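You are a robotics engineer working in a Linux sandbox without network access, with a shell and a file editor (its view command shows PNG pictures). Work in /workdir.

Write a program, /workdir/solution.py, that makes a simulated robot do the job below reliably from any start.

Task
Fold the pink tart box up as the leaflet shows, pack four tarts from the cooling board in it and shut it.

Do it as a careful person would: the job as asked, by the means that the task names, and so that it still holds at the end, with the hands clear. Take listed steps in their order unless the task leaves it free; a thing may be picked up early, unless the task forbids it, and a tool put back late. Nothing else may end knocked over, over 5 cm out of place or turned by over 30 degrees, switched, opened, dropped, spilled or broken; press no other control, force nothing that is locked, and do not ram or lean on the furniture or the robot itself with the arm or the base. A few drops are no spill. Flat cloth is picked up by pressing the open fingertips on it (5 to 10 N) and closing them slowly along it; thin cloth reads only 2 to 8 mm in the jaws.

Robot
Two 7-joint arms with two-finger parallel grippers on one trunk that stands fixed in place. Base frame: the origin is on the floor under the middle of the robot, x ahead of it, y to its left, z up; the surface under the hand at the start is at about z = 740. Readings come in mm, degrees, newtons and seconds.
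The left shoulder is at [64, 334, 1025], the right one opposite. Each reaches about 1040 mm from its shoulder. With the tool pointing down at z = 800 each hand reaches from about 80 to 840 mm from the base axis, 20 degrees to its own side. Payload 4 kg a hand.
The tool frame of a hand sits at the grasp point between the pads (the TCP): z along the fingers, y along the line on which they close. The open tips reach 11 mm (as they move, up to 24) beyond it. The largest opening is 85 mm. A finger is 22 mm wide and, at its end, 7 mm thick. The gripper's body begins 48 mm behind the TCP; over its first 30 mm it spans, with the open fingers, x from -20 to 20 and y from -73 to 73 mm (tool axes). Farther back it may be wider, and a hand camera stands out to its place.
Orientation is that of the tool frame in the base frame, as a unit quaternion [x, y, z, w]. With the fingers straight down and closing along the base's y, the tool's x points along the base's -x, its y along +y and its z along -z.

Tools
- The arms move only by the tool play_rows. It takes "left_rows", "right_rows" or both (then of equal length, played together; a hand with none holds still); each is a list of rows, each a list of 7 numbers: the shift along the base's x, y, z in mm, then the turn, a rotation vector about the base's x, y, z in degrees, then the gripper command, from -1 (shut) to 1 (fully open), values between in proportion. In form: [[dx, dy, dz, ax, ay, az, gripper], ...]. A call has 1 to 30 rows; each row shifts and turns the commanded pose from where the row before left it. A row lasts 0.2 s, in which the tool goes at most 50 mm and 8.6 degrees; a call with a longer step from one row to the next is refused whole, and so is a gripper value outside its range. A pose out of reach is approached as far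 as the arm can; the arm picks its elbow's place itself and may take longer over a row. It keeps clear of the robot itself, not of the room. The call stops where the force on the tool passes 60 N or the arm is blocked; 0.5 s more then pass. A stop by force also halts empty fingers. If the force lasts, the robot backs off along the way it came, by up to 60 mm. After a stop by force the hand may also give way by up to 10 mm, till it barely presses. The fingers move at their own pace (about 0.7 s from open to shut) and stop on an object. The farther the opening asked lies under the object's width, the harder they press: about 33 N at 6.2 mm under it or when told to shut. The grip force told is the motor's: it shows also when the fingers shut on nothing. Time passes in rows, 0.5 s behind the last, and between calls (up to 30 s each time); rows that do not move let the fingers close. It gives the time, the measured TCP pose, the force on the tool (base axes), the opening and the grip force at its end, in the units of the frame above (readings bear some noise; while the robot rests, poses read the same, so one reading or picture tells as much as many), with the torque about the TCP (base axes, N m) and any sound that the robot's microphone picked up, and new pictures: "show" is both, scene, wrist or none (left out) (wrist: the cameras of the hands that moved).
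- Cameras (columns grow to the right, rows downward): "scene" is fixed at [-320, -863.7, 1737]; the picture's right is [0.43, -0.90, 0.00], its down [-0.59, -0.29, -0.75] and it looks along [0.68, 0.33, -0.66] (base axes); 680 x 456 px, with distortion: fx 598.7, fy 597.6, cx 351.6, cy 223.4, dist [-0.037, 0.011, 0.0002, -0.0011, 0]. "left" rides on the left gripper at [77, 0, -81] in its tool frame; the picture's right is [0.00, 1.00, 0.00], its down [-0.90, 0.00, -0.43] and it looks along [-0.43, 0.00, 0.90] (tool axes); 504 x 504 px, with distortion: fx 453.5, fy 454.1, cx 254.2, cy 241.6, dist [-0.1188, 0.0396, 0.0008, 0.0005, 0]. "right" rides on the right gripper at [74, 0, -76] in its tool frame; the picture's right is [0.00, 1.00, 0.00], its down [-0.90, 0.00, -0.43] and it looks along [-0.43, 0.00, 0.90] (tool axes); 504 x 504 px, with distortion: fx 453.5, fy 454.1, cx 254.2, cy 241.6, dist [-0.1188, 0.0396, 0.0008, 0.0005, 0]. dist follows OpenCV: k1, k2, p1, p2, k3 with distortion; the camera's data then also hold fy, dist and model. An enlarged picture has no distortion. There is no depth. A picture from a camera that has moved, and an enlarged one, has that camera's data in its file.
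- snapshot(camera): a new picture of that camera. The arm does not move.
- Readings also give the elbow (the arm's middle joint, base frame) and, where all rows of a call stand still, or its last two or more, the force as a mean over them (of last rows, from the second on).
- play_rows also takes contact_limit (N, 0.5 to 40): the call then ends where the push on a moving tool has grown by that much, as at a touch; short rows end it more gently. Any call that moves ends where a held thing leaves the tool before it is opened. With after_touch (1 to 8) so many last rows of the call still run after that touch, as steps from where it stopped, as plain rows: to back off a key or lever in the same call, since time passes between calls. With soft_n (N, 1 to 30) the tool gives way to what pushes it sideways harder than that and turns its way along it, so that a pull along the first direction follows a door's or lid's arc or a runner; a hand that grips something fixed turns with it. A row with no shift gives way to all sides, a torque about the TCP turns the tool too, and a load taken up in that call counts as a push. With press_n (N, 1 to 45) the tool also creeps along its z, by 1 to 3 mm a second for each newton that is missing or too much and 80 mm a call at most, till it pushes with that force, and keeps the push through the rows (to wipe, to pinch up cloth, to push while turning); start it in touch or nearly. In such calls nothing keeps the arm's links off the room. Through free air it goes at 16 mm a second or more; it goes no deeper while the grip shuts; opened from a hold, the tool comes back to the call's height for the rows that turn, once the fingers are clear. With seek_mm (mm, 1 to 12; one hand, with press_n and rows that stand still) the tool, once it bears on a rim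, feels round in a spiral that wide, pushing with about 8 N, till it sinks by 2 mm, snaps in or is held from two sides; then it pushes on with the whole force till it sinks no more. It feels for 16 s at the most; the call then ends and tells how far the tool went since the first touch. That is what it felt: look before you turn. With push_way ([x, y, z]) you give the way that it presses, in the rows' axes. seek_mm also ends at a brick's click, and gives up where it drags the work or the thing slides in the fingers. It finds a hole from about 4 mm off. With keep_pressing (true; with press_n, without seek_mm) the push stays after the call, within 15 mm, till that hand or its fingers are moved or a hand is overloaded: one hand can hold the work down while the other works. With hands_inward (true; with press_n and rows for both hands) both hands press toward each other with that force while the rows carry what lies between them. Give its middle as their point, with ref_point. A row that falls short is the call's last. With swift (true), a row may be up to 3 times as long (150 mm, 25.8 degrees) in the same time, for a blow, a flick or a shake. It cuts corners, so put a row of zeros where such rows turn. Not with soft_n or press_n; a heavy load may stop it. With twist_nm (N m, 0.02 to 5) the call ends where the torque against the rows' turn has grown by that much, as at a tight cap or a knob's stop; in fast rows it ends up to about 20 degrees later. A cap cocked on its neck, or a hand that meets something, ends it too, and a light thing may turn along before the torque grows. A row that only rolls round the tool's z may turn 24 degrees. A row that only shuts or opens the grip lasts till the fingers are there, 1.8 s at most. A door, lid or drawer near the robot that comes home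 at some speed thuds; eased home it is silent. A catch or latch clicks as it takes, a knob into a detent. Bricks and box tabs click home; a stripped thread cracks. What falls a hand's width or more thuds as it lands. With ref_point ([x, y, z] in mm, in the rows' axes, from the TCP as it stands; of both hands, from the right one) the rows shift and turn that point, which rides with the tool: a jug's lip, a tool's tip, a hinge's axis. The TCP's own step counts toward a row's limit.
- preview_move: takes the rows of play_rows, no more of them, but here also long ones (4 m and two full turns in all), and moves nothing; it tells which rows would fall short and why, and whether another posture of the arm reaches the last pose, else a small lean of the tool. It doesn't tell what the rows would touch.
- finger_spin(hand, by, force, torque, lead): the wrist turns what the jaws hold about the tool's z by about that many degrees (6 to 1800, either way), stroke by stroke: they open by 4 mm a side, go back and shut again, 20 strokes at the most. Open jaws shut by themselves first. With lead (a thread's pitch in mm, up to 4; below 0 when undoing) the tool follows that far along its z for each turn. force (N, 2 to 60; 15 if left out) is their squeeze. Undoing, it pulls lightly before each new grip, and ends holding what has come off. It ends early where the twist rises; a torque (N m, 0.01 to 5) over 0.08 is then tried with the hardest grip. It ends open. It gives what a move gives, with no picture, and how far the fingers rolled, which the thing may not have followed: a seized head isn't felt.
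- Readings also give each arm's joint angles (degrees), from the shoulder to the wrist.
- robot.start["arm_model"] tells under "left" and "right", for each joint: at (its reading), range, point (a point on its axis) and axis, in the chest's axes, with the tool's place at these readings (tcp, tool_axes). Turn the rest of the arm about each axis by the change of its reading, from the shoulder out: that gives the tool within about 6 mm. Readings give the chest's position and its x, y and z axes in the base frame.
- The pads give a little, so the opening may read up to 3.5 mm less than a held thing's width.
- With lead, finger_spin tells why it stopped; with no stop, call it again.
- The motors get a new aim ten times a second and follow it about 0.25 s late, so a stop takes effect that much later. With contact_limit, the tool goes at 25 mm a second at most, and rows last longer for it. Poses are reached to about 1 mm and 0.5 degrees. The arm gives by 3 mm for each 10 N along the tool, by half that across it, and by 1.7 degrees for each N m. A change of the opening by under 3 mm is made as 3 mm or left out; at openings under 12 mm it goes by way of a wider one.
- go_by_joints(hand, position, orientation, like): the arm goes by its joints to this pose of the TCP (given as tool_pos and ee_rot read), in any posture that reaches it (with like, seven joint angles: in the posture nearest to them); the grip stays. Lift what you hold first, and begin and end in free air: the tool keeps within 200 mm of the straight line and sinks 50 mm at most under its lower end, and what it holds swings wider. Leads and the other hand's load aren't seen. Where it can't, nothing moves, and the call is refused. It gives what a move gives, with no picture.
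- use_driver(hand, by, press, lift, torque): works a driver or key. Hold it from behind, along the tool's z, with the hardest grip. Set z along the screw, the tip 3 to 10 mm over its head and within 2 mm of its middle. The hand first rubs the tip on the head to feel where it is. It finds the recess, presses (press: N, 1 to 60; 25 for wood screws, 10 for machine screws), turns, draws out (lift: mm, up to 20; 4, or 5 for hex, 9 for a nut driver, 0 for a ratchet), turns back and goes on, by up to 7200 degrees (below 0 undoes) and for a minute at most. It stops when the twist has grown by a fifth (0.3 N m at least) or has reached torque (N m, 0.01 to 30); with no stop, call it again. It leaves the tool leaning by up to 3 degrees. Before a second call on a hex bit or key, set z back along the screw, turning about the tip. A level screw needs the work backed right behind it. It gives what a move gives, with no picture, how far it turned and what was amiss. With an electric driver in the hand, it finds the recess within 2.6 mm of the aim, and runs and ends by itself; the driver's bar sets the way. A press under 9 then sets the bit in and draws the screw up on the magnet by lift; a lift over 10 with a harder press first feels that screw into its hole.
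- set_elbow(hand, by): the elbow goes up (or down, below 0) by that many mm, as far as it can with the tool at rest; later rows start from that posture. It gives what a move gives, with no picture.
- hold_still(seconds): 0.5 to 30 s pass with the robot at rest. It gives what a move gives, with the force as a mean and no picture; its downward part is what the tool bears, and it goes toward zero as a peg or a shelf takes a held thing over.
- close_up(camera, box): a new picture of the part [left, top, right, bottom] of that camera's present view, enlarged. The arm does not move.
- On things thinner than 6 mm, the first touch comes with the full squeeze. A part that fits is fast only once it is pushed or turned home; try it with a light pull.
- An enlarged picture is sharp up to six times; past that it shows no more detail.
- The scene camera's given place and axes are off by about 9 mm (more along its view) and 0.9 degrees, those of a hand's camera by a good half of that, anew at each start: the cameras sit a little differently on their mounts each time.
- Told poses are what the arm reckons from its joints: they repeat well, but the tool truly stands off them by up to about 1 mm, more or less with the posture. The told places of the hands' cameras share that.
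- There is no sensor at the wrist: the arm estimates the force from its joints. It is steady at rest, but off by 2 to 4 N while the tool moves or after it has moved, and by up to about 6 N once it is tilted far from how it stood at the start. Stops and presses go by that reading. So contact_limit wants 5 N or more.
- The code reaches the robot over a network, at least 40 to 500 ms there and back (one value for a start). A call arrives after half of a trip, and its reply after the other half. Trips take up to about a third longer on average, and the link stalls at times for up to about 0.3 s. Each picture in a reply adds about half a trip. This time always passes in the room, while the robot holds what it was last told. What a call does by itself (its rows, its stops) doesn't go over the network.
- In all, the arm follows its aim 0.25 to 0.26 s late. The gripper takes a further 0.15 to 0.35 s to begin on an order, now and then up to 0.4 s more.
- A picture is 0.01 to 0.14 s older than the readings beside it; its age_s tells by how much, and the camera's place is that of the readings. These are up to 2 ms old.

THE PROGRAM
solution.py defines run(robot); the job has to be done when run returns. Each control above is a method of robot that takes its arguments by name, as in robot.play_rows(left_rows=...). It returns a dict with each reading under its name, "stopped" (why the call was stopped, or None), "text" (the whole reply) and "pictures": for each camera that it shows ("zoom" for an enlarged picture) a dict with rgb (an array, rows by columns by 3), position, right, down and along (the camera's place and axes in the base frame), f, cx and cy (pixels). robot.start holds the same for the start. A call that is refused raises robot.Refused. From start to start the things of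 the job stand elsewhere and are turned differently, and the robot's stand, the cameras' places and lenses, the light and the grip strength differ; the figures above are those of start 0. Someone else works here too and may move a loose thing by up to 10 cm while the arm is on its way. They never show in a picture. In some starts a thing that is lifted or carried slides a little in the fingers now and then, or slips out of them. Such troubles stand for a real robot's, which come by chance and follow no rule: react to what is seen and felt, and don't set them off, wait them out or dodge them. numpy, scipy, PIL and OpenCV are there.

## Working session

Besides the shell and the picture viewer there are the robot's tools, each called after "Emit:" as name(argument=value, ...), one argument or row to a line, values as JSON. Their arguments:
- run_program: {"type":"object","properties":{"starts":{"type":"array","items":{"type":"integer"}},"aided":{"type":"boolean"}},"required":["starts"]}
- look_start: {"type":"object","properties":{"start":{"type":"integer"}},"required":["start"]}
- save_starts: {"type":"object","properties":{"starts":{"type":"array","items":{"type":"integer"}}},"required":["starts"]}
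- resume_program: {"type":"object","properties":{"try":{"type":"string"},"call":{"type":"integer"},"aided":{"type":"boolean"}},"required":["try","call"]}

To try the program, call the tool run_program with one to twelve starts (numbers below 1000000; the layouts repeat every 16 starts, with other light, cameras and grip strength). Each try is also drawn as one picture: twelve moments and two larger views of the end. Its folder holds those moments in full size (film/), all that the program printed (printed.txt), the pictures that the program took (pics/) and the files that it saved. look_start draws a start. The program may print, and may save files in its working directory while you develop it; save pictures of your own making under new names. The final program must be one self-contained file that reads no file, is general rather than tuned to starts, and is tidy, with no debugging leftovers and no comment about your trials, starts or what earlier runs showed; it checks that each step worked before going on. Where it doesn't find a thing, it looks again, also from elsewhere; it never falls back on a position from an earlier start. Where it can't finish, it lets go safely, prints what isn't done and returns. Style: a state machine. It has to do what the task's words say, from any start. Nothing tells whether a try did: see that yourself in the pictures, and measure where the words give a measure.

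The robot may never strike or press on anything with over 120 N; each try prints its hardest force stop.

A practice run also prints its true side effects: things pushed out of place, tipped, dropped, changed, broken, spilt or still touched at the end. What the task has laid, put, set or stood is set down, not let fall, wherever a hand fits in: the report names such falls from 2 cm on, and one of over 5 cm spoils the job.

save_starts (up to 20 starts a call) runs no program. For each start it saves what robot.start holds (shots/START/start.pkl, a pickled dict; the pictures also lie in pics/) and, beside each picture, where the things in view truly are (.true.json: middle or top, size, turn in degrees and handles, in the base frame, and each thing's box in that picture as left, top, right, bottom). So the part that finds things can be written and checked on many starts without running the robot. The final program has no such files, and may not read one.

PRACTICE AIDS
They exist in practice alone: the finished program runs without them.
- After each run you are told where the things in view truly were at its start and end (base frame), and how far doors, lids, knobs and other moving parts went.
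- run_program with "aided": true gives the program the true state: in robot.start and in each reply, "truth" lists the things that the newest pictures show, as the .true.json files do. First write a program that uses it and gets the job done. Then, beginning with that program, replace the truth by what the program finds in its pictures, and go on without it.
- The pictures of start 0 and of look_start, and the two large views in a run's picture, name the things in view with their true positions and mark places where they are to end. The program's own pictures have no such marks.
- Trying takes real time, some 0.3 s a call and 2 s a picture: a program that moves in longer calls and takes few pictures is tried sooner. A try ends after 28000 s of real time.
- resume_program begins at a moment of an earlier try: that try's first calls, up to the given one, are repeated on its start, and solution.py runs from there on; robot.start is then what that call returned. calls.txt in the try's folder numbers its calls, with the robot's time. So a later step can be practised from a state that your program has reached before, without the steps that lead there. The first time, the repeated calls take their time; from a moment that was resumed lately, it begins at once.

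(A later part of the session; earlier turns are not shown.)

```bash
cd /workdir && cat stages.py
```

```text
from lib import *
V=tool(0,0,(-1,0,0))
def A_(b,n): return b.truth.get('pink tart box '+n,{}).get('now',99)
def push(b):
    B=b.box();h='right';R=V
    b.to(h,(-145,55,60),R,1);b.mv(h,[((-145,55,12.0),R),((-129,55,12),R)])
    n=unit(A(1,-1,0));d=B.o@n-690/2**.5
    b.B=BoxF(B.o-n*(d-45),135)
    b.mv(h,[((-131.3,55,12),R),S,((-140,55,60),R,-1)],v=10);b.rep(h,'pushed');b.box()
def felt(b,h,H,e0,n0,L):
    p,R=b.pose(h);P=b.B.inv(p)+FINGER@(b.B.R.T@R).T-A(*H)
    u,v=P@A(*e0),P@A(*n0);r=np.hypot(u,v);k=r<=L
    return np.degrees(np.arctan2(v,u)+np.arcsin(1.5/r))[k].max()
def overfold(b,h,R,H,e0,n0,L,a0,top,names,r=None):
    r=r or L-7
    at=lambda a:against(R,H,e0,n0,a,r,L)
    n=np.cos(np.radians(top))*A(*n0)-np.sin(np.radians(top))*A(*e0)
    lead=n*A(.62,.62,.33);f=4
    b.mv(h,[(at(a),R) for a in np.linspace(a0,top,int((top-a0)/8)+2)]+[(at(top)+lead*f,R)],v=10)
    for k in range(5):
        a=felt(b,h,H,e0,n0,L);b.rep(h,f'f={f:.1f} felt {a:.1f}',*names)
        f=np.clip(f+(top-a)*1.5,0,25)
        b.mv(h,[(at(top)+lead*f,R),S,S])
    b.note(b.r.hold_still(seconds=2));b.rep(h,f'f={f:.1f} felt {felt(b,h,H,e0,n0,L):.1f}',*names)
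    b.mv(h,[(at(a),R) for a in (top-15,top-35,top-55,top-70)])
    return at(top-70)
def right_wall(b):
    b.box();b.hold('right',-25,20,V,28);b.box()
    h='left';R=tool(50,0,(0,0,1))
    at=lambda a:against(R,(76.3,-10,1.5),(1,0,0),(0,0,1),a,36,44)
    b.to(h,at(0)+A(50,0,100),R,-1);b.mv(h,[(at(-10)+A(35,0,0),R),(at(-10),R)])
    p=overfold(b,h,R,(76.3,-10,1.5),(1,0,0),(0,0,1),44,0,154,('right side','right back ear'))
    b.mv(h,[(p+A(40,0,80),R)]);b.rep(h,'rest','right side','right back ear')
    b.up('right',110);b.mv('right',[((-130,45,110),None)])
def left_wall(b):
    b.box();b.hold('left',10,-55,tool(40,0,(0,0,1)),32);b.box()
    h='right';R=V
    edge=lambda x,z:A(-x-11,-10,z+T)
    def arc(a,d): return edge(76.3+44*np.cos(np.radians(a))-d,z0-1+44*np.sin(np.radians(a))-a/15)
    b.to(h,edge(128,8),R,-1)
    b.mv(h,[(edge(128,-3),R),S],v=6)
    z0=b.B.inv(b.pose(h)[0])[2]-T
    b.mv(h,[(edge(128,z0-1),R),(arc(0,1),R),(arc(0,7),R),S],v=5);b.rep(h,'loaded','left side')
    b.mv(h,[(arc(a,7),R) for a in (3,7,12,18,24,32,40,48)]+[S],v=8);b.rep(h,'lifted','left side')
    assert A_(b,'left side')>20
    b.mv(h,[(edge(128,30),R),(edge(128,8)+A(0,45,0),R)]);b.box()
    at=lambda a:against(R,(-76.3,35,1.5),(-1,0,0),(0,0,1),a,37,44)
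    b.mv(h,[(arc(a,3)+A(0,45,-7),R) for a in range(24,73,8)],v=10)
    p=overfold(b,h,R,(-76.3,35,1.5),(-1,0,0),(0,0,1),44,92,154,('left side','left back ear'))
    b.mv(h,[(p+A(-25,0,50),R)]);b.rep(h,'rest','left side','left back ear')
def ear(b,sx,sy,top=145,R=V):
    h='right';b.box()
    sd=('right' if sx>0 else 'left');name=sd+(' back' if sy>0 else ' front')+' ear'
    side=A_(b,sd+' side');z=17
    hx=sx*(76.3+z/np.tan(np.radians(side)))
    L=50 if sy>0 else 57
    at=lambda a:against(R,(hx,sy*78.5,z),(0,sy,0),(-sx,0,0),a,L-12,L,44-z)
    b.to(h,at(-50)+A(0,0,45),R,-1);b.mv(h,[(at(-50),R)]+[(at(a),R) for a in np.linspace(-35,top,18)],v=20)
    b.note(b.r.hold_still(seconds=5));b.rep(h,'peak',name,sd+' side')
    b.mv(h,[(at(a),R) for a in np.linspace(top,60,6)[1:]]+[(at(60)+A(0,0,50),R)]);b.rep(h,'rest',name,sd+' side')
def ears(b):
    ear(b,-1,1);ear(b,1,1,R=tool(0,0,(-1,0,0)))
    b.mv('right',[((-110,100,110),None)])
    b.up('left',75);b.box();b.hold('left',10,52,tool(40,0,(0,0,1)),32)
    b.mv('right',[((-110,-100,110),None)])
    ear(b,-1,-1);ear(b,1,-1);b.zz(0,0,20,110)
FN=('front wall','wall top','inner wall','left front ear','right front ear','left side','right side')
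def front_up(b):
    b.box();b.mv('right',[((-120,-60,120),None)]);b.up('left',60);b.mv('left',[((120,-60,120),None)])
    b.box();b.hold('right',-20,30,V,28);b.box()
    h='left';R=tool(50,0,(0,0,1))
    def at(a):
        x=np.interp(a,[35,70],[63,52])
        return against(R,(x,-81.5,1.5),(0,-1,0),(0,0,1),a,np.interp(a,[0,60],[50,36]),94,xmax=77-x)
    b.to(h,at(0)+A(70,0,70),R,-1);b.mv(h,[(at(-8)+A(50,0,0),R),(at(-8),R)]);b.rep(h,'under',*FN)
    b.mv(h,[(at(a),R) for a in np.linspace(0,50,8)],v=9);b.rep(h,'half',*FN)
    b.mv(h,[(at(a),R) for a in np.linspace(56,95,6)],v=9);b.note(b.r.hold_still(seconds=4));b.rep(h,'peak',*FN);b.zz(0,-80,30)
    b.mv(h,[(at(a),R) for a in (70,45)]+[(at(45)+A(40,-30,10),R)]);b.sync(h);b.rep(h,'rest',*FN)
def jaws(pu,pl,x,lean=30):
    pu=A(0,*pu);pl=A(0,*pl);w=np.linalg.norm(pu-pl);c=(pu-pl)/w;d0=A(0,c[2],-c[1]);l=np.radians(lean)
    z=d0*np.cos(l)-A(1,0,0)*np.sin(l);xx=-A(1,0,0)*np.cos(l)-d0*np.sin(l)
    R=np.stack([xx,np.cross(z,xx),z],1)
    return ((pu+pl)/2+A(x,0,0)-R@A(-11,0,tiplen(w)),R,gw(w))
def snd(r): return [(k,v) for k,v in r.items() if k not in('text','truth','pictures') and isinstance(v,str)]
def roll(b):
    b.box();h='left';x=20
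    K=[((-150,62),(-178,28)),((-100,70),(-128,36)),((-56,69),(-84,35)),((-45,52),(-83,33)),((-43,32),(-83,25)),((-50,18),(-84,18)),((-56,7),(-84,7)),((-66,7),(-84,7))]
    P=[jaws(*k,x) for k in K]
    b.mv(h,[((110,-200,70),None)])
    b.to(h,*P[0])
    b.mv(h,P[1:4],v=8,w=5);b.rep(h,'k3',*FN)
    for i,p in enumerate(P[4:]):
        r=b.mv(h,[p,S,S],v=6,w=5);b.rep(h,f'k{i+4}',*FN);print(snd(r),b.last['left_width'],b.last['left_finger_force'])
    r=b.mv(h,[(P[-1][0]+A(0,-3,0),None,-1),S,S,S]);b.rep(h,'shut',*FN);print(snd(r),b.last['left_width'],b.last['left_finger_force']);b.zz(0,-80,30,70)
    r=b.mv(h,[(None,None,gw(35)),S,S,(P[-1][0]+A(20,0,70),None)]);b.rep(h,'off',*FN);print(snd(r));b.zz(0,-80,30,70)
LN=('back wall','lid','lid flap','left lid wing','right lid wing')
def heard(r): return [l for l in r['text'].split('\n') if any(k in l for k in('sound','heard','click','micro'))]
def seat(b):
    b.box();h='left';R=tool(30,0,(0,0,1))
    p=A(0,-78,47)-low(R)
    b.to(h,p+A(0,0,25),R,-1);b.mv(h,[(p,R)])
    r=b.go(h,[S]*10,press_n=14,push_way=[0,0,-1]);b.rep(h,'seat',*FN);print(heard(r))
    b.up(h,50);b.rep(h,'off',*FN)
def friction_lift(b,H,e0,L,name,R,top,side):
    h='right';H=A(*H);e0=A(*e0)
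    edge=lambda r,z:H*A(1,1,0)+e0*(r+11)+A(0,0,z+T)
    def arc(a,d): return edge(L*np.cos(np.radians(a))-d,z0-1+L*np.sin(np.radians(a))-a/15)
    b.to(h,edge(L+8,70),R,-1);b.to(h,edge(L+8,8),R)
    b.mv(h,[(edge(L+8,-3),R),S],v=6)
    z0=b.B.inv(b.pose(h)[0])[2]-T
    b.mv(h,[(edge(L+8,z0-1),R),(arc(0,1),R),(arc(0,7),R),S],v=5);b.rep(h,'loaded',name)
    b.mv(h,[(arc(a,7),R) for a in (3,7,12,18,24,32,40,48)]+[S],v=8);b.rep(h,'lifted',name)
    assert A_(b,name)>20
    side=A(*side)
    b.mv(h,[(edge(L+8,24),R),(edge(L+8,5)+side,R)]);b.box()
    b.mv(h,[(arc(a,3)+side+A(0,0,-6),R) for a in range(24,73,8)],v=10)
    p=overfold(b,h,R,H+side,e0,(0,0,1),L,92,top,(name,))
    b.mv(h,[(p+e0*25+A(0,0,50),R)]);b.rep(h,'rest',name)
def wings(b,top=135,ftop=135):
    b.box();b.up('right',110);b.mv('left',[((150,60,130),None)])
    b.hold('right',-20,225,V,28);b.box()
    h='left';R=tool(50,0,(0,0,1));H=(72,195,1.5)
    at=lambda a:against(R,H,(1,0,0),(0,0,1),a,28,35)
    b.to(h,at(0)+A(50,0,100),R,-1);b.mv(h,[(at(-10)+A(35,0,0),R),(at(-10),R)])
    p=overfold(b,h,R,H,(1,0,0),(0,0,1),35,0,top,('right lid wing',))
    b.mv(h,[(p+A(40,0,80),R)]);b.rep(h,'rest','right lid wing')
    b.up('right',110);b.mv('right',[((-130,225,110),None)])
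    b.box();b.hold('left',5,170,tool(40,0,(0,0,1)),32);wings2(b,top,ftop)
def wings2(b,top=135,ftop=135):
    b.box()
    friction_lift(b,(-72,200,1.5),(-1,0,0),35,'left lid wing',V,top,(0,35,0))
    friction_lift(b,(-10,277.7,1.5),(0,1,0),35,'lid flap',tool(0,0,(0,1,0)),ftop,(-10,0,0))
    b.zz(0,200,20,100)

def back_up(b):
    b.box();b.mv('right',[((-100,200,150),None)]);b.up('left',80);b.mv('left',[((130,120,130),None)])
    b.to('right',(-100,0,150),V);b.box();b.hold('right',-20,-25,V,28);b.box()
    h='left';R=tool(50,0,(0,0,1))
    def at(a):
        x=np.interp(a,[35,70],[63,55])
        return against(R,(x,81.6,1.5),(0,1,0),(0,0,1),a,np.interp(a,[0,60],[36,34]),200,xmax=77-x)
    b.to(h,at(0)+A(70,0,70),R,-1);b.mv(h,[(at(-8)+A(50,0,0),R),(at(-8),R)]);b.rep(h,'under',*LN)
    b.mv(h,[(at(a),R) for a in np.linspace(0,96,13)],v=9);b.note(b.r.hold_still(seconds=5));b.rep(h,'peak',*LN);b.zz(0,80,80,130)
    b.mv(h,[(at(a),R) for a in (70,45)]+[(at(45)+A(60,10,0),R)]);b.sync(h);b.rep(h,'rest',*LN);b.zz(0,80,80,130)
def close(b):
    b.box();b.up('right',170);b.mv('right',[((-100,60,260),None)])
    h='left';p,R,_=jaws((-60,22),(-96,22),46,45)
    b.mv(h,[((170,0,130),None)])
    b.to(h,p-R[:,2]*60,R,gw(36));b.mv(h,[(p,R),(None,None,-1),S]);b.rep(h,'pinch',*LN);print(b.last['left_width'])
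    b.box();h='right';R=tool(20,90,(-1,0,0))
    a0=A_(b,'back wall')
    at1=lambda a:against(R,(0,81.6,1.5),(0,1,0),(0,0,1),a,178,198)
    at2=lambda a:against(R,(0,81.6,44.6),(0,0,1),(0,-1,0),a,np.interp(a,[0,80],[135,125]),155)
    b.to(h,at1(a0)+A(0,20,110),R,-1);b.mv(h,[(at1(a0)+A(0,20,0),R)])
    for a1 in(60,90):
        b.mv(h,[(at1(a),R) for a in np.linspace(a0,a1,7)],v=20);b.rep(h,a1,*LN);a0=a1
    a0=0
    for a1 in(20,35,50):
        b.mv(h,[(at2(a),R) for a in np.linspace(a0,a1,4)],v=15);b.rep(h,a1,*LN);a0=a1
    b.zz(0,0,60,100)
    b.mv('left',[(None,None,gw(30)),S,S,(p-b.here('left')[1][:,2]*70,None)]);b.rep(h,'free',*LN)
    for a1 in(62,70,75,78):
        b.mv(h,[(at2(a),R) for a in np.linspace(a0,a1,3)],v=10);b.rep(h,a1,*LN);a0=a1
    b.zz(0,0,40,80)
def recrease(b,top=170):
    b.box();h='right'
    for H,e0,name,R in (((-10,277.7,1.5),(0,1,0),'lid flap',tool(0,0,(0,1,0))),((-72,235,1.5),(-1,0,0),'left lid wing',V)):
        at=lambda a:against(R,H,e0,(0,0,1),a,26,35)
        b.to(h,at(60)+A(0,0,50),R,-1);b.mv(h,[(at(60),R)])
        p=overfold(b,h,R,H,e0,(0,0,1),35,75,top,(name,),r=26)
        b.mv(h,[(p+A(*e0)*25+A(0,0,50),R)]);b.rep(h,'rest',*LN)
    b.up('left',80);b.mv('left',[((150,170,130),None)])
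    b.box();b.hold('right',-20,225,V,28);b.box()
    h='left';R=tool(50,0,(0,0,1));H=(72,195,1.5)
    at=lambda a:against(R,H,(1,0,0),(0,0,1),a,26,35)
    b.to(h,at(60)+A(30,0,50),R,-1);b.mv(h,[(at(60),R)])
    p=overfold(b,h,R,H,(1,0,0),(0,0,1),35,75,top,('right lid wing',),r=26)
    b.mv(h,[(p+A(40,0,80),R)]);b.rep(h,'rest',*LN);b.zz(0,200,20,100)
def close2(b):
    b.box();b.up('right',170);b.mv('right',[((-100,60,260),None)])
    h='left';p,R,_=jaws((-60,22),(-96,22),46,45)
    b.mv(h,[((170,0,130),None)])
    b.to(h,p-R[:,2]*60,R,gw(36));b.mv(h,[(p,R),(None,None,-1),S]);b.rep(h,'pinch',*LN);print(b.last['left_width'])
    b.box();h='right';R=tool(20,90,(-1,0,0))
    a0=A_(b,'back wall')
    at1=lambda a:against(R,(0,81.6,1.5),(0,1,0),(0,0,1),a,178,198)
    at2=lambda a:against(R,(0,81.6,44.6),(0,0,1),(0,-1,0),a,np.interp(a,[0,80],[135,125]),155)
    b.to(h,at1(a0)+A(0,20,110),R,-1);b.mv(h,[(at1(a0)+A(0,20,0),R)])
    for a1 in(60,90):
        b.mv(h,[(at1(a),R) for a in np.linspace(a0,a1,7)],v=20);b.rep(h,a1,*LN);a0=a1
    a0=0
    for a1 in(35,50,56):
        b.mv(h,[(at2(a),R) for a in np.linspace(a0,a1,4)],v=15);b.rep(h,a1,*LN);a0=a1
        assert abs(b.F(h)[2])<9
    b.zz(0,0,60,100)
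    b.mv('left',[(None,None,gw(30)),S,S,(p-b.here('left')[1][:,2]*110,None)]);b.rep(h,'free',*LN)
    for a1 in(65,72,76,80,84,88,92,95):
        r=b.mv(h,[(at2(a),R) for a in np.linspace(a0,a1,3)[1:]]+[S,S],v=10);b.rep(h,a1,*LN);a0=a1;print(heard(r))
        if abs(b.F(h)[2])>14:break
    b.zz(0,0,40,80)
    b.note(b.r.hold_still(seconds=6));b.rep(h,'held',*LN)
    for dz in (4,10,25,60):
        r=b.mv(h,[(at2(a0)+A(0,0,dz),R),S,S,S]);b.rep(h,f'up {dz}',*LN);print(heard(r))
    b.note(b.r.hold_still(seconds=6));b.rep(h,'later',*LN);b.zz(0,0,40,80)
def wings3(b,top=162,ftop=115):
    wings2(b,top,ftop)
    b.up('left',80);b.mv('left',[((150,170,130),None)])
    b.box();b.hold('right',-20,225,V,28);b.box()
    h='left';R=tool(50,0,(0,0,1));H=(72,195,1.5)
    at=lambda a:against(R,H,(1,0,0),(0,0,1),a,26,35)
    b.to(h,at(60)+A(30,0,50),R,-1);b.mv(h,[(at(60),R)])
    p=overfold(b,h,R,H,(1,0,0),(0,0,1),35,75,top,('right lid wing',),r=26)
    b.mv(h,[(p+A(40,0,80),R)]);b.rep(h,'rest',*LN)
def back_up2(b):
    b.box();b.up('right',110);b.mv('left',[((150,200,130),None)])
    b.box();b.hold('right',-20,-25,V,28);b.box()
    h='left';R=tool(50,0,(0,0,1))
    def at(a):
        x=np.interp(a,[15,40],[70,55])
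        return against(R,(x,81.6,1.5),(0,1,0),(0,0,1),a,130,200,xmax=72-x)
    b.to(h,at(0)+A(70,0,70),R,-1);b.mv(h,[(at(-3)+A(50,0,0),R),(at(-3),R)]);b.rep(h,'under',*LN)
    b.mv(h,[(at(a),R) for a in np.linspace(0,93,13)],v=20);b.note(b.r.hold_still(seconds=5));b.rep(h,'peak',*LN);b.zz(0,80,80,130)
    b.mv(h,[(at(a),R) for a in (80,65,50,35,20)]+[(at(20)+A(60,10,0),R)],v=30);b.sync(h);b.rep(h,'rest',*LN);b.zz(0,80,80,130)
    b.up('right',170);b.mv('right',[((-100,60,260),None)])
def back_up3(b):
    b.box();b.to('right',(-100,0,170),V,-1);b.hold('right',-20,-25,V,28);b.box()
    h='left';R=tool(50,0,(0,0,1))
    def at(a):
        x=np.interp(a,[20,50],[68,62])
        return against(R,(x,81.6,1.5),(0,1,0),(0,0,1),a,34,44,xmax=77-x)
    b.to(h,at(0)+A(70,0,70),R,-1);b.mv(h,[(at(-8)+A(50,0,0),R),(at(-8),R)]);b.rep(h,'under',*LN)
    for a0,a1 in((0,30),(30,60),(60,94)):
        b.mv(h,[(at(a),R) for a in np.linspace(a0,a1,5)],v=9);b.rep(h,a1,*LN)
    b.note(b.r.hold_still(seconds=5));b.rep(h,'peak',*LN);b.zz(0,80,80,130)
    b.mv(h,[(at(a),R) for a in (70,45)]+[(at(45)+A(60,10,0),R),((250,60,130),R)]);b.sync(h);b.rep(h,'rest',*LN)
    b.up('right',150)
def pack(b):
    B=b.box();h='right'
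    T4=[(743,-178),(707,-102),(779,-252),(815,-327)]
    for (x,y),(sx,sy),w in zip(T4,((-1,-1),(1,-1),(-1,1),(1,1)),(49,47,44,0)):
        R=B.R@tool(0,0,(-1,-1,0) if sx*sy>0 else (1,-1,0))
        P=A(x,y,755+tiplen(51))
        b.travel(h,P+A(0,0,110),R,gw(70));b.sync(h)
        b.go(h,[(P,R),S]);b.go(h,[(None,None,gw(w)),S,S]);b.say(h,f'w={w}')
        b.go(h,[(P+A(0,0,70),R)]);b.note(b.r.hold_still(seconds=1));b.say(h,'up')
        Q=B(sx*29.5,sy*29.5,3+5+tiplen(51))
        b.go(h,[(Q+A(0,0,70),R),(Q+A(0,0,5),R)]);b.go(h,[(Q,R),S],v=5);b.say(h,'in')
        b.go(h,[(None,None,gw(58)),S,S,(Q+A(0,0,70),R)]);b.note(b.r.hold_still(seconds=1));b.say(h,'out')
    b.go(h,[(B(-120,0,200),R)]);b.zz(0,0,20,70)
def both(b,wl,wr,**k):
    L=b.rows('left',b.W(wl),1e9,1e9);Rr=b.rows('right',b.W(wr),1e9,1e9)
    r=b.note(b.r.play_rows(left_rows=L,right_rows=Rr,**k))
    if r['stopped']: print('STOP',r['stopped']);b.sync('left');b.sync('right')
    return r
def flapf(t):
    s,c=np.sin(np.radians(t)),np.cos(np.radians(t))
    return A(0,81.6-153*s,44.6+153*c),A(0,-s,c),A(0,-c,-s)
def close4(b):
    b.box();h='right';R=tool(20,90,(-1,0,0));X0=-30
    at1=lambda a:against(R,(X0,81.6,1.5),(0,1,0),(0,0,1),a,150,198)
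    at2=lambda a:against(R,(X0,81.6,44.6),(0,0,1),(0,-1,0),a,np.interp(a,[0,60],[110,90]),155)
    b.mv(h,[((-120,0,270),None)])
    b.to(h,at1(55)+A(0,20,110),R,-1);b.mv(h,[(at1(55)+A(0,20,0),R)])
    b.mv(h,[(at1(a),R) for a in np.linspace(55,90,7)],v=20);b.rep(h,90,*LN)
    b.mv(h,[(at2(a),R) for a in np.linspace(0,66,12)],v=20);b.rep(h,66,*LN)
    b.box();b.mv(h,[(at2(66),R)]);b.box()
    Q=tool(45,-45,(1,1,0))
    def g(t,a,r):
        H,e,n=flapf(t);return against(Q,H+A(35,0,0),e,n,a,r,35)
    b.to('left',g(66,60,22)+A(30,-30,30),Q,-1);b.mv('left',[(g(66,60,22),Q)]);b.zz(0,0,60,100)
    b.mv('left',[(g(66,a,22),Q) for a in range(65,106,5)]+[S],v=6);b.rep('left','guide',*LN);b.zz(0,0,60,100)
    ts=np.linspace(66,79.5,10)[1:]
    both(b,[(g(t,105,np.interp(t,[66,79.5],[22,15])),Q) for t in ts],[(at2(t),R) for t in ts]);b.rep('left','in',*LN);b.zz(0,0,60,100)
    p=b.here('left')[0];b.mv('left',[(p+A(0,-12,3),None),(p+A(90,-60,70),None)]);b.rep(h,'free',*LN)
    a0=79.5
    for a1 in(84,88,91):
        r=b.mv(h,[(at2(a),R) for a in np.linspace(a0,a1,3)[1:]]+[S,S],v=10);b.rep(h,a1,*LN);a0=a1;print(heard(r))
        if abs(b.F(h)[2])>14:break
    b.note(b.r.hold_still(seconds=5));b.rep(h,'held',*LN)
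    b.mv(h,[(at2(a0)+A(0,0,80),R),S,S,S]);b.rep(h,'up',*LN)
    b.note(b.r.hold_still(seconds=10));b.zz(0,0,40,70);b.rep(h,'later',*LN)
def straddle(t,v,x=35,w=38,depth=17,lean=35):
    H,e,n=flapf(t);top=H-1.5*n
    pl=top+e*v+n*depth;pu=top+e*(v-np.sqrt(w*w-depth*depth))
    return jaws(pu[1:],pl[1:],x,lean)
def close5(b):
    b.box();b.mv('right',[((-100,60,260),None)])
    h='left';p,R,_=jaws((-60,29),(-96,29),44,55)
    b.mv(h,[((190,0,130),None)])
    b.to(h,p-R[:,2]*60,R,gw(36));b.mv(h,[(p,R),(None,None,-1),S]);b.rep(h,'pinch',*LN);print(b.last['left_width'])
    b.box();h='right';R=tool(20,90,(-1,0,0));X0=-35
    a0=35
    at1=lambda a:against(R,(X0,81.6,1.5),(0,1,0),(0,0,1),a,178,198)
    at2=lambda a:against(R,(X0,81.6,44.6),(0,0,1),(0,-1,0),a,np.interp(a,[0,60],[135,105]),155)
    b.to(h,at1(a0)+A(0,20,110),R,-1);b.mv(h,[(at1(a0)+A(0,20,0),R)])
    b.mv(h,[(at1(a),R) for a in np.linspace(a0,90,12)],v=20);b.rep(h,90,*LN)
    a0=0
    for a1 in(35,50,63):
        b.mv(h,[(at2(a),R) for a in np.linspace(a0,a1,5)],v=15);b.rep(h,a1,*LN);a0=a1
        assert abs(b.F(h)[2])<9
    b.zz(0,0,60,100)
    h='left'
    b.mv(h,[(None,None,gw(30)),S,S,(p-b.here(h)[1][:,2]*80,None)]);b.rep(h,'free',*LN)
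    p,Q,g=straddle(62,13)
    b.to(h,p-Q[:,2]*60,Q,g);b.mv(h,[(p-Q[:,2]*10,Q)]);b.mv(h,[(p,Q)],v=8);b.rep(h,'straddle',*LN)
    h='right';q=against(R,(X0+35,81.6,1.5),(0,1,0),(0,0,1),90,30,44)
    b.mv(h,[(at2(63)+A(0,25,40),R),(q+A(0,15,80),R),(q+A(0,15,0),R),(q,R)]);b.rep(h,'stop',*LN);b.zz(0,0,60,100)
    h='left'
    b.mv(h,[straddle(62,4),straddle(66,-4),S],v=5);b.rep(h,'tuck',*LN)
    b.mv(h,[straddle(t,-4) for t in (70,74,78,81)]+[S],v=6);b.rep(h,'in',*LN);b.zz(0,0,60,100)
    p,Q,g=straddle(81,10)
    b.mv(h,[(p,Q),S],v=5);b.rep(h,'back',*LN)
    b.mv(h,[(p+A(30,-20,50),Q,-1),S,S]);b.rep(h,'off',*LN);b.zz(0,0,40,70)
    Q=tool(35,0,(0,0,1));p=A(0,-55,46)-low(Q)
    b.to(h,p+A(0,0,50),Q,-1)
    for dz in(10,3,-1):
        r=b.mv(h,[(p+A(0,0,dz),Q),S,S],v=8);b.rep(h,dz,*LN);print(heard(r))
    b.note(b.r.hold_still(seconds=5));b.rep(h,'held',*LN)
    b.mv(h,[(p+A(0,0,20),Q),(p+A(180,0,100),Q)]);b.mv('right',[(q+A(0,25,0),R),(q+A(0,25,150),R)]);b.zz(0,0,40,70);b.rep(h,'up',*LN)
    b.note(b.r.hold_still(seconds=20));b.zz(0,0,40,70);b.rep(h,'later',*LN)
def close6(b):
    b.box();B=b.B
    h='left';p=b.here(h)[0]
    b.mv(h,[(None,None,gw(24)),S,S,(p-b.here(h)[1][:,2]*80,None)]);b.rep(h,'free',*LN)
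    R=tool(20,90,(-1,0,0));X0=-35
    at2=lambda a:against(R,(X0,81.6,44.6),(0,0,1),(0,-1,0),a,np.interp(a,[0,60],[135,105]),155)
    b.mv('right',[(at2(a),R) for a in(55,59,63)],v=10);b.rep('right','63',*LN)
    W=42;D=19
    p,Q,g=straddle(62,16,w=W,depth=D)
    b.to(h,p-Q[:,2]*60,Q,g);b.mv(h,[(p-Q[:,2]*10,Q)]);b.mv(h,[(p,Q)],v=8);b.rep(h,'straddle',*LN)
    h='right';K=tool(15,90,(0,1,0));q=A(0,84.5,28)-K@A(-11,0,tiplen(85))
    b.mv(h,[(at2(63)+A(0,25,40),R),(q+A(-35,25,80),R)]);b.to(h,q+A(0,20,70),K,1);b.mv(h,[(q+A(0,20,0),K)]);b.mv(h,[(q,K)],v=8);b.rep(h,'stop',*LN)
    h='left'
    b.mv(h,[straddle(t,v,w=W,depth=D) for t,v in((62,4),(65,-9))]+[S],v=5);b.rep(h,'tuck',*LN);b.zz(0,0,60,100)
    pass
    b.mv(h,[straddle(t,-9,w=W,depth=D) for t in (70,74,78,81.5)]+[S],v=6);b.rep(h,'in',*LN);b.zz(0,0,60,100)
    def press(t,up):
        H,e,n=flapf(t);pu=H-1.5*n+e*(-9-np.sqrt(W*W-D*D));c,s=np.cos(np.radians(up)),np.sin(np.radians(up))
        return jaws(pu[1:],(pu+A(0,-c,s)*W)[1:],35,35)
    b.mv(h,[press(81.5,-5),press(82,8),S],v=6,w=5);b.rep(h,'turned',*LN)
    for t in(86,90,92):
        r=b.mv(h,[press(t,8),S,S],v=6);b.rep(h,t,*LN);print(heard(r))
    b.note(b.r.hold_still(seconds=5));b.rep(h,'held',*LN)
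    p=b.here(h)[0]
    b.mv(h,[(p+A(0,0,20),None),(p+A(180,0,100),None)]);b.rep(h,'L off',*LN);b.mv('right',[(q+A(0,25,0),K),(q+A(0,25,150),K)]);b.zz(0,0,40,70);b.rep(h,'up',*LN)
    b.note(b.r.hold_still(seconds=20));b.zz(0,0,40,70);b.rep(h,'later',*LN)
```

```bash
cd /workdir && cat dev.py sheet.py solution.py && ls shots/0 shots/0/pics && python3 -c "
import json
t=json.load(open('shots/4/pics/000_scene.true.json')) if False else None
import glob
f=sorted(glob.glob('shots/4/pics/*scene*.true.json'))[0]
t=json.load(open(f))
print(type(t))
for x in (t if isinstance(t,list) else t.get('things',t)): print(x)
"
```

```text
import pickle,json,numpy as np,cv2
def project(p,P):
    P=np.asarray(P,float)-np.asarray(p['position'])
    z=P@np.asarray(p['along']);x=P@np.asarray(p['right'])/z;y=P@np.asarray(p['down'])/z
    k=p.get('dist')
    bad=z<=1
    if k is not None:
        r2=x*x+y*y; bad=bad|(r2>1.2)
        s=1+k[0]*r2+k[1]*r2**2+k[4]*r2**3
        x,y=x*s+2*k[2]*x*y+k[3]*(r2+2*x*x),y*s+k[2]*(r2+2*y*y)+2*k[3]*x*y
    u=np.stack([p['f']*x+p['cx'],p.get('fy',p['f'])*y+p['cy']],-1)
    u[bad]=-1e4
    return u
def ortho(p,o,ex,ey,w,h):
    i,j=np.meshgrid(np.arange(w),np.arange(h))
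    P=np.asarray(o,float)+i[...,None]*np.asarray(ex,float)+j[...,None]*np.asarray(ey,float)
    u=project(p,P).astype(np.float32)
    return cv2.remap(np.ascontiguousarray(p['rgb']),u[...,0],u[...,1],cv2.INTER_LINEAR)
def loadpic(f):
    p=json.load(open(f.replace('.png','.json')));p['rgb']=cv2.imread(f)[...,::-1].copy();return p
import sys,glob,cv2,numpy as np
d=sys.argv[1]; pat=sys.argv[2] if len(sys.argv)>2 else 'zoom'
d=glob.glob(f'runs/{d}*')[0]
fs=sorted(f for f in glob.glob(d+'/pics/*.png') if any(p in f.split('/')[-1] for p in pat.split(',')))
if len(sys.argv)>3 and sys.argv[3]!='-': fs=eval('fs['+sys.argv[3]+']')
H=int(sys.argv[4]) if len(sys.argv)>4 else 340
ims=[]
for f in fs:
    a=cv2.imread(f);a=cv2.resize(a,(int(a.shape[1]*H/a.shape[0]),H),interpolation=cv2.INTER_AREA)
    a=(255*(a/255.)**0.75).astype(np.uint8)
    cv2.putText(a,f.split('/')[-1][:-4],(4,16),0,0.5,(0,255,255),1);ims.append(a)
W=1560;rows=[];cur=[]
for a in ims:
    if sum(x.shape[1] for x in cur)+a.shape[1]>W: rows.append(cur);cur=[]
    cur.append(a)
rows.append(cur)
W=max(sum(x.shape[1] for x in r) for r in rows)
out=np.zeros((H*len(rows),W,3),np.uint8)
for i,r in enumerate(rows):
    x=np.hstack(r);out[i*H:(i+1)*H,:x.shape[1]]=x
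cv2.imwrite('v/s.png',out);print(len(fs))
import sys
sys.path.insert(0,'/workdir')
from stages import *
def run(robot):
    b=X(robot);b.box();h='right'
    r=robot.preview_move(right_rows=[[100,0,0,0,0,0,1],[900,0,0,0,0,0,1]]);print({k:str(v)[:400] for k,v in r.items() if k!='truth'})
    r=robot.preview_move(right_rows=[[10,0,0,0,0,0,1],[0,0,0,0,0,100,1]]);print({k:str(v)[:400] for k,v in r.items() if k!='truth'})
    def rep(t):
        b.shot();b.rep(h,t)
    for g,n in((1,6),(-1,6),(1,3)):
        b.box();L=tiplen(85 if g>0 else 0)
        b.to(h,(0,20,3+L+60),V,g);b.mv(h,[((0,20,3+L+1),V),S,S])
        b.go(h,[S]*4,press_n=n,push_way=[0,0,-1]);rep(f'g={g} n={n} pressed')
        d=b.B.v(6,6,0)
        b.go(h,[(b.p[h]+d*k,None) for k in range(1,6)],press_n=n,push_way=[0,0,-1]);rep('dragged 30,30')
        R=b.R[h]
        b.go(h,[(None,rv([0,0,3*k])@R) for k in range(1,6)],press_n=n,push_way=[0,0,-1]);rep('turned 15')
        b.up(h,60)
shots/0:
pics
start.pkl

shots/0/pics:
000_left.json
000_left.png
000_left.true.json
000_right.json
000_right.png
000_right.true.json
000_scene.json
000_scene.png
000_scene.true.json
<class 'dict'>
{'name': 'pink tart box', 'centre': [597.0, -400.0, 741.0], 'size': [153.0, 163.0, 3.0], 'yaw': 146.0, 'tilt': 0, 'foot_top_z': [740.0, 743.0], 'box': [296, 218, 425, 298]}
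{'name': 'tart', 'centre': [779.0, -252.0, 759.0], 'size': [53.0, 53.0, 18.0], 'yaw': -81.0, 'tilt': 0, 'foot_top_z': [750.0, 768.0], 'box': [215, 281, 250, 312]}
{'name': 'pink tart box inside', 'top': [596.0, -401.0, 743.0], 'size': [126.0, 126.0], 'yaw': 146.0}
{'name': 'tart', 'centre': [815.0, -327.0, 759.0], 'size': [53.0, 53.0, 18.0], 'yaw': -44.0, 'tilt': 0, 'foot_top_z': [750.0, 768.0], 'box': [208, 251, 240, 278]}
{'name': 'tart', 'centre': [743.0, -177.0, 759.0], 'size': [53.0, 53.0, 18.0], 'yaw': -118.0, 'tilt': 0, 'foot_top_z': [750.0, 768.0], 'box': [224, 317, 261, 350]}
{'name': 'tart', 'centre': [707.0, -102.0, 759.0], 'size': [53.0, 53.0, 18.0], 'yaw': -155.0, 'tilt': 0, 'foot_top_z': [750.0, 768.0], 'box': [234, 357, 274, 395]}
{'name': 'pink tart box lid', 'centre': [484.0, -566.0, 741.0], 'moves': 'turns', 'axis': [-0.83, 0.56, 0.0], 'pivot': [527.0, -503.0, 741.0], 'now': 0.0, 'shut_open': [90.0, 0.0], 'box': [374, 177, 482, 237]}
{'name': 'pink tart box left lid wing', 'centre': [556.0, -618.0, 741.0], 'handles': [[559.0, -632.0, 741.0]], 'moves': 'turns', 'axis': [-0.56, -0.83, 0.0], 'pivot': [544.0, -607.0, 741.0], 'now': 0.0, 'shut_open': [90.0, 0.0], 'box': [373, 175, 419, 207]}
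{'name': 'pink tart box lid flap', 'centre': [431.0, -643.0, 741.0], 'handles': [[426.0, -652.0, 741.0]], 'moves': 'turns', 'axis': [-0.83, 0.56, 0.0], 'pivot': [441.0, -629.0, 741.0], 'now': 0.0, 'shut_open': [90.0, 0.0], 'box': [423, 173, 483, 201]}
{'name': 'pink tart box right lid wing', 'centre': [409.0, -519.0, 741.0], 'handles': [[395.0, -521.0, 741.0]], 'moves': 'turns', 'axis': [0.56, 0.83, 0.0], 'pivot': [425.0, -526.0, 741.0], 'now': 0.0, 'shut_open': [90.0, 0.0], 'box': [438, 203, 492, 238]}
{'name': 'pink tart box back wall', 'centre': [539.0, -485.0, 741.0], 'moves': 'turns', 'axis': [-0.83, 0.56, 0.0], 'pivot': [551.0, -467.0, 741.0], 'now': -0.0, 'shut_open': [90.0, 0.0], 'box': [358, 207, 439, 250]}
{'name': 'pink tart box left back ear', 'centre': [621.0, -540.0, 741.0], 'handles': [[603.0, -550.0, 741.0]], 'moves': 'turns', 'axis': [-0.83, 0.56, 0.0], 'pivot': [635.0, -520.0, 741.0], 'now': 0.0, 'shut_open': [90.0, 0.0], 'box': [341, 201, 372, 218]}
{'name': 'pink tart box right back ear', 'centre': [459.0, -430.0, 741.0], 'handles': [[452.0, -447.0, 741.0]], 'moves': 'turns', 'axis': [-0.83, 0.56, 0.0], 'pivot': [472.0, -409.0, 741.0], 'now': 0.0, 'shut_open': [90.0, 0.0], 'box': [425, 238, 454, 260]}
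{'name': 'crate end', 'centre': [287.0, -731.0, 810.0], 'size': [6.0, 160.0, 125.0], 'yaw': -135.0, 'tilt': 0, 'foot_top_z': [748.0, 873.0], 'box': [494, 108, 546, 165]}
{'name': 'tart box leaflet', 'centre': [754.0, -706.0, 873.0], 'size': [420.0, 193.0, 265.0], 'yaw': -119.0, 'tilt': 0, 'foot_top_z': [740.0, 1005.0], 'box': [192, 13, 393, 223]}
{'name': 'pink tart box left side', 'centre': [679.0, -455.0, 741.0], 'moves': 'turns', 'axis': [-0.56, -0.83, 0.0], 'pivot': [661.0, -443.0, 741.0], 'now': 0.0, 'shut_open': [90.0, 0.0], 'box': [279, 210, 357, 258]}
```

View /workdir/v/top.png

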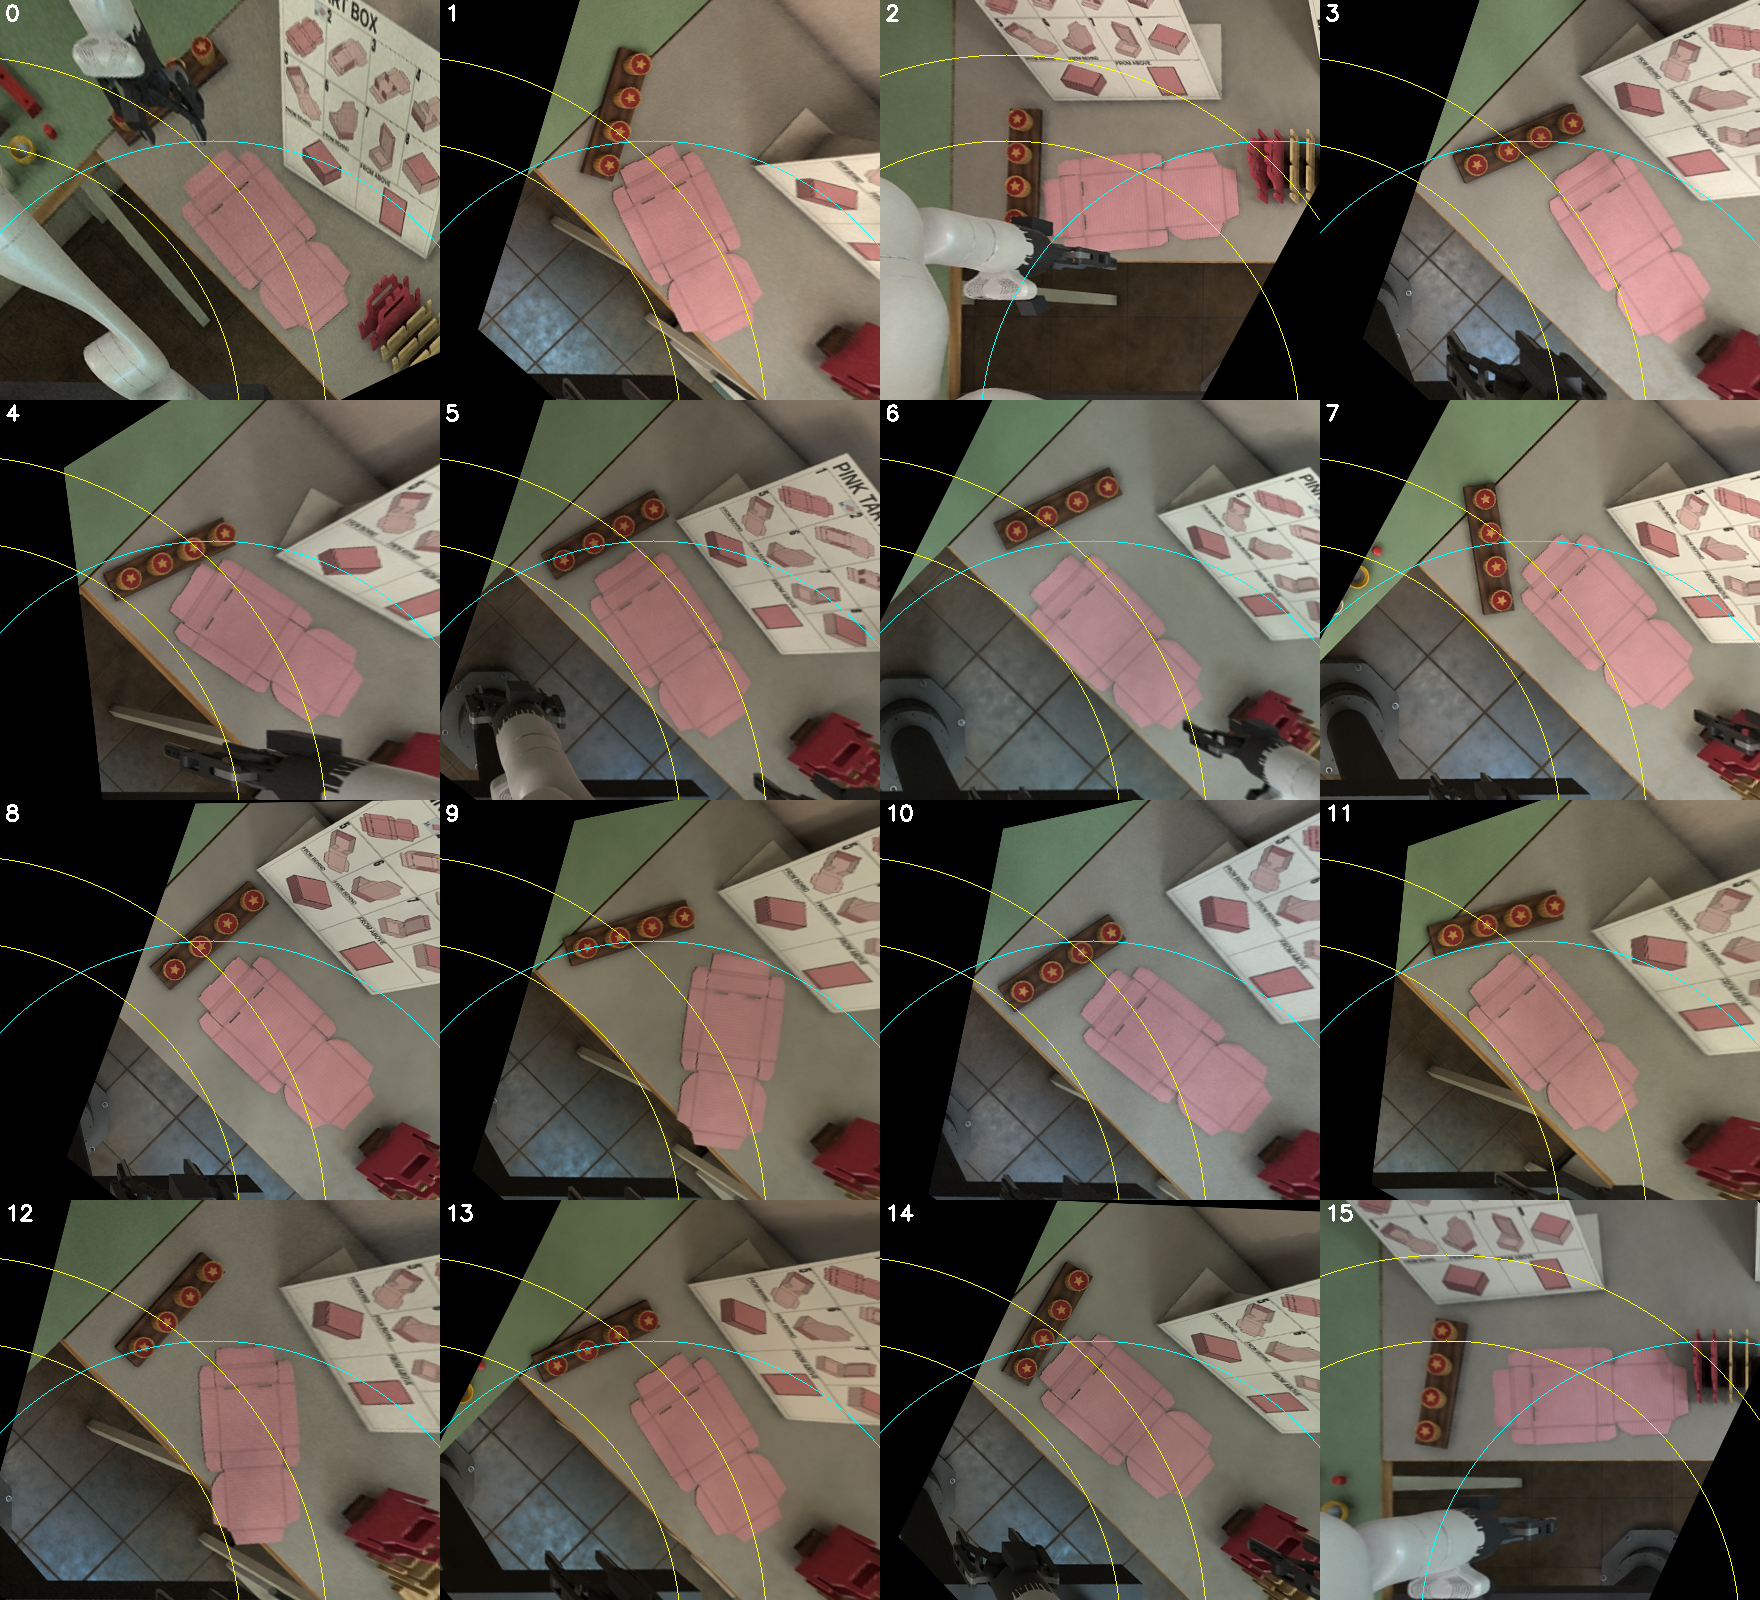

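```bash
cd /workdir && python3 -c "
import json,glob,pickle,numpy as np
np.set_printoptions(precision=1,suppress=True)
for s in [0,16,32,48,2,18,4,20,100,9,25,1001,15,31,10,5002]:
    T={}
    for f in sorted(glob.glob(f'shots/{s}/pics/*.true.json')):
        t=json.load(open(f))
        for x in (t if isinstance(t,list) else t.get('things',t)):
            T.setdefault(x['name'],[]).append(x)
    st=pickle.load(open(f'shots/{s}/start.pkl','rb'))
    b=T['pink tart box'][0]
    print(s,s%16,b['centre'],b['yaw'],sorted({tuple(x['centre'][:2]) for x in T.get('tart',[])})[:2],np.array(st['pictures']['scene']['position']),st['right_tool_pos'],st['left_tool_pos'])
"
```

```text
0 0 [563.0, -427.0, 741.0] 131.0 [(795.0, -129.0), (848.0, -193.0)] [-320.  -863.7 1737. ] [471.3, -413.8, 1018.6] [376.2, 3.7, 1023.8]
16 0 [563.0, -427.0, 741.0] 131.0 [(795.0, -129.0), (848.0, -193.0)] [-172.9 -605.3 1488.4] [493.6, -567.9, 1016.9] [375.9, 1.0, 1003.1]
32 0 [563.0, -427.0, 741.0] 131.0 [(795.0, -129.0), (848.0, -193.0)] [ -89.2 -590.2 1574.3] [494.7, -487.6, 987.0] [375.7, -20.1, 1071.1]
48 0 [563.0, -427.0, 741.0] 131.0 [(795.0, -129.0), (848.0, -193.0)] [ 594.3  605.2 1804.9] [509.6, -466.1, 1022.3] [375.5, -18.1, 1004.1]
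2 2 [645.0, 78.0, 741.0] -175.0 [(596.0, 305.0), (679.0, 304.0)] [ 349.1 -693.2 1774.5] [451.4, -89.5, 1036.0] [450.4, 304.3, 1076.7]
18 2 [645.0, 78.0, 741.0] -175.0 [(596.0, 305.0), (679.0, 304.0)] [ 349.8 -582.9 1368.2] [376.1, -4.4, 1077.0] [446.0, 310.2, 1045.8]
4 4 [597.0, -400.0, 741.0] 146.0 [(707.0, -102.0), (743.0, -177.0)] [ 503.7  415.7 1390.7] [486.9, -573.6, 991.4] [375.0, -31.3, 980.1]
20 4 [597.0, -400.0, 741.0] 146.0 [(707.0, -102.0), (743.0, -177.0)] [  -3.4 -753.3 1436.2] [417.5, -412.0, 1070.0] [543.6, 4.6, 1059.4]
100 4 [597.0, -400.0, 741.0] 146.0 [(707.0, -102.0), (743.0, -177.0)] [ 525.1  226.3 1605.8] [439.3, -457.4, 1068.7] [373.9, -38.0, 1069.4]
9 9 [602.0, -534.0, 741.0] 83.0 [(792.0, -147.0), (818.0, -226.0)] [ 744.6  331.  1413. ] [447.3, -605.3, 1061.8] [376.1, -12.1, 989.8]
25 9 [602.0, -534.0, 741.0] 83.0 [(792.0, -147.0), (818.0, -226.0)] [ 942.    82.  1564.3] [409.9, -558.6, 1082.3] [376.3, 5.5, 1028.2]
1001 9 [602.0, -534.0, 741.0] 83.0 [(792.0, -147.0), (818.0, -226.0)] [ 910.4  294.1 1339.4] [480.4, -513.1, 1003.4] [538.5, -72.3, 1055.8]
15 15 [663.0, 34.0, 741.0] -178.0 [(570.0, 358.0), (652.0, 344.0)] [ 445.7 -409.8 1591.9] [373.5, -43.8, 1022.9] [463.5, 426.0, 1053.8]
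31 15 [663.0, 34.0, 741.0] -178.0 [(570.0, 358.0), (652.0, 344.0)] [ 322.5 -589.9 1363.6] [376.2, -16.4, 1012.9] [514.4, 417.9, 1070.6]
10 10 [564.0, -453.0, 741.0] 141.0 [(674.0, -124.0), (719.0, -193.0)] [ 655.1  225.7 1483.7] [380.7, -460.2, 1065.2] [375.9, -19.3, 1030.8]
5002 10 [564.0, -453.0, 741.0] 141.0 [(674.0, -124.0), (719.0, -193.0)] [ 854.9  263.6 1332.8] [504.9, -558.0, 1003.7] [375.7, -22.0, 1033.2]
```

```bash
cd /workdir && python3 -c "
import cv2,numpy as np
ims=[]
for s in [0,16,32,48,2,18,4,20,100,9,25,1001]:
    a=cv2.imread(f'shots/{s}/pics/000_scene.png');a=cv2.resize(a,(453,304),interpolation=cv2.INTER_AREA);cv2.putText(a,str(s),(4,20),0,0.7,(0,255,255),2);ims.append(a)
cv2.imwrite('v/s.png',np.vstack([np.hstack(ims[i:i+4]) for i in (0,4,8)]))
"
```

```text
(no output)
```

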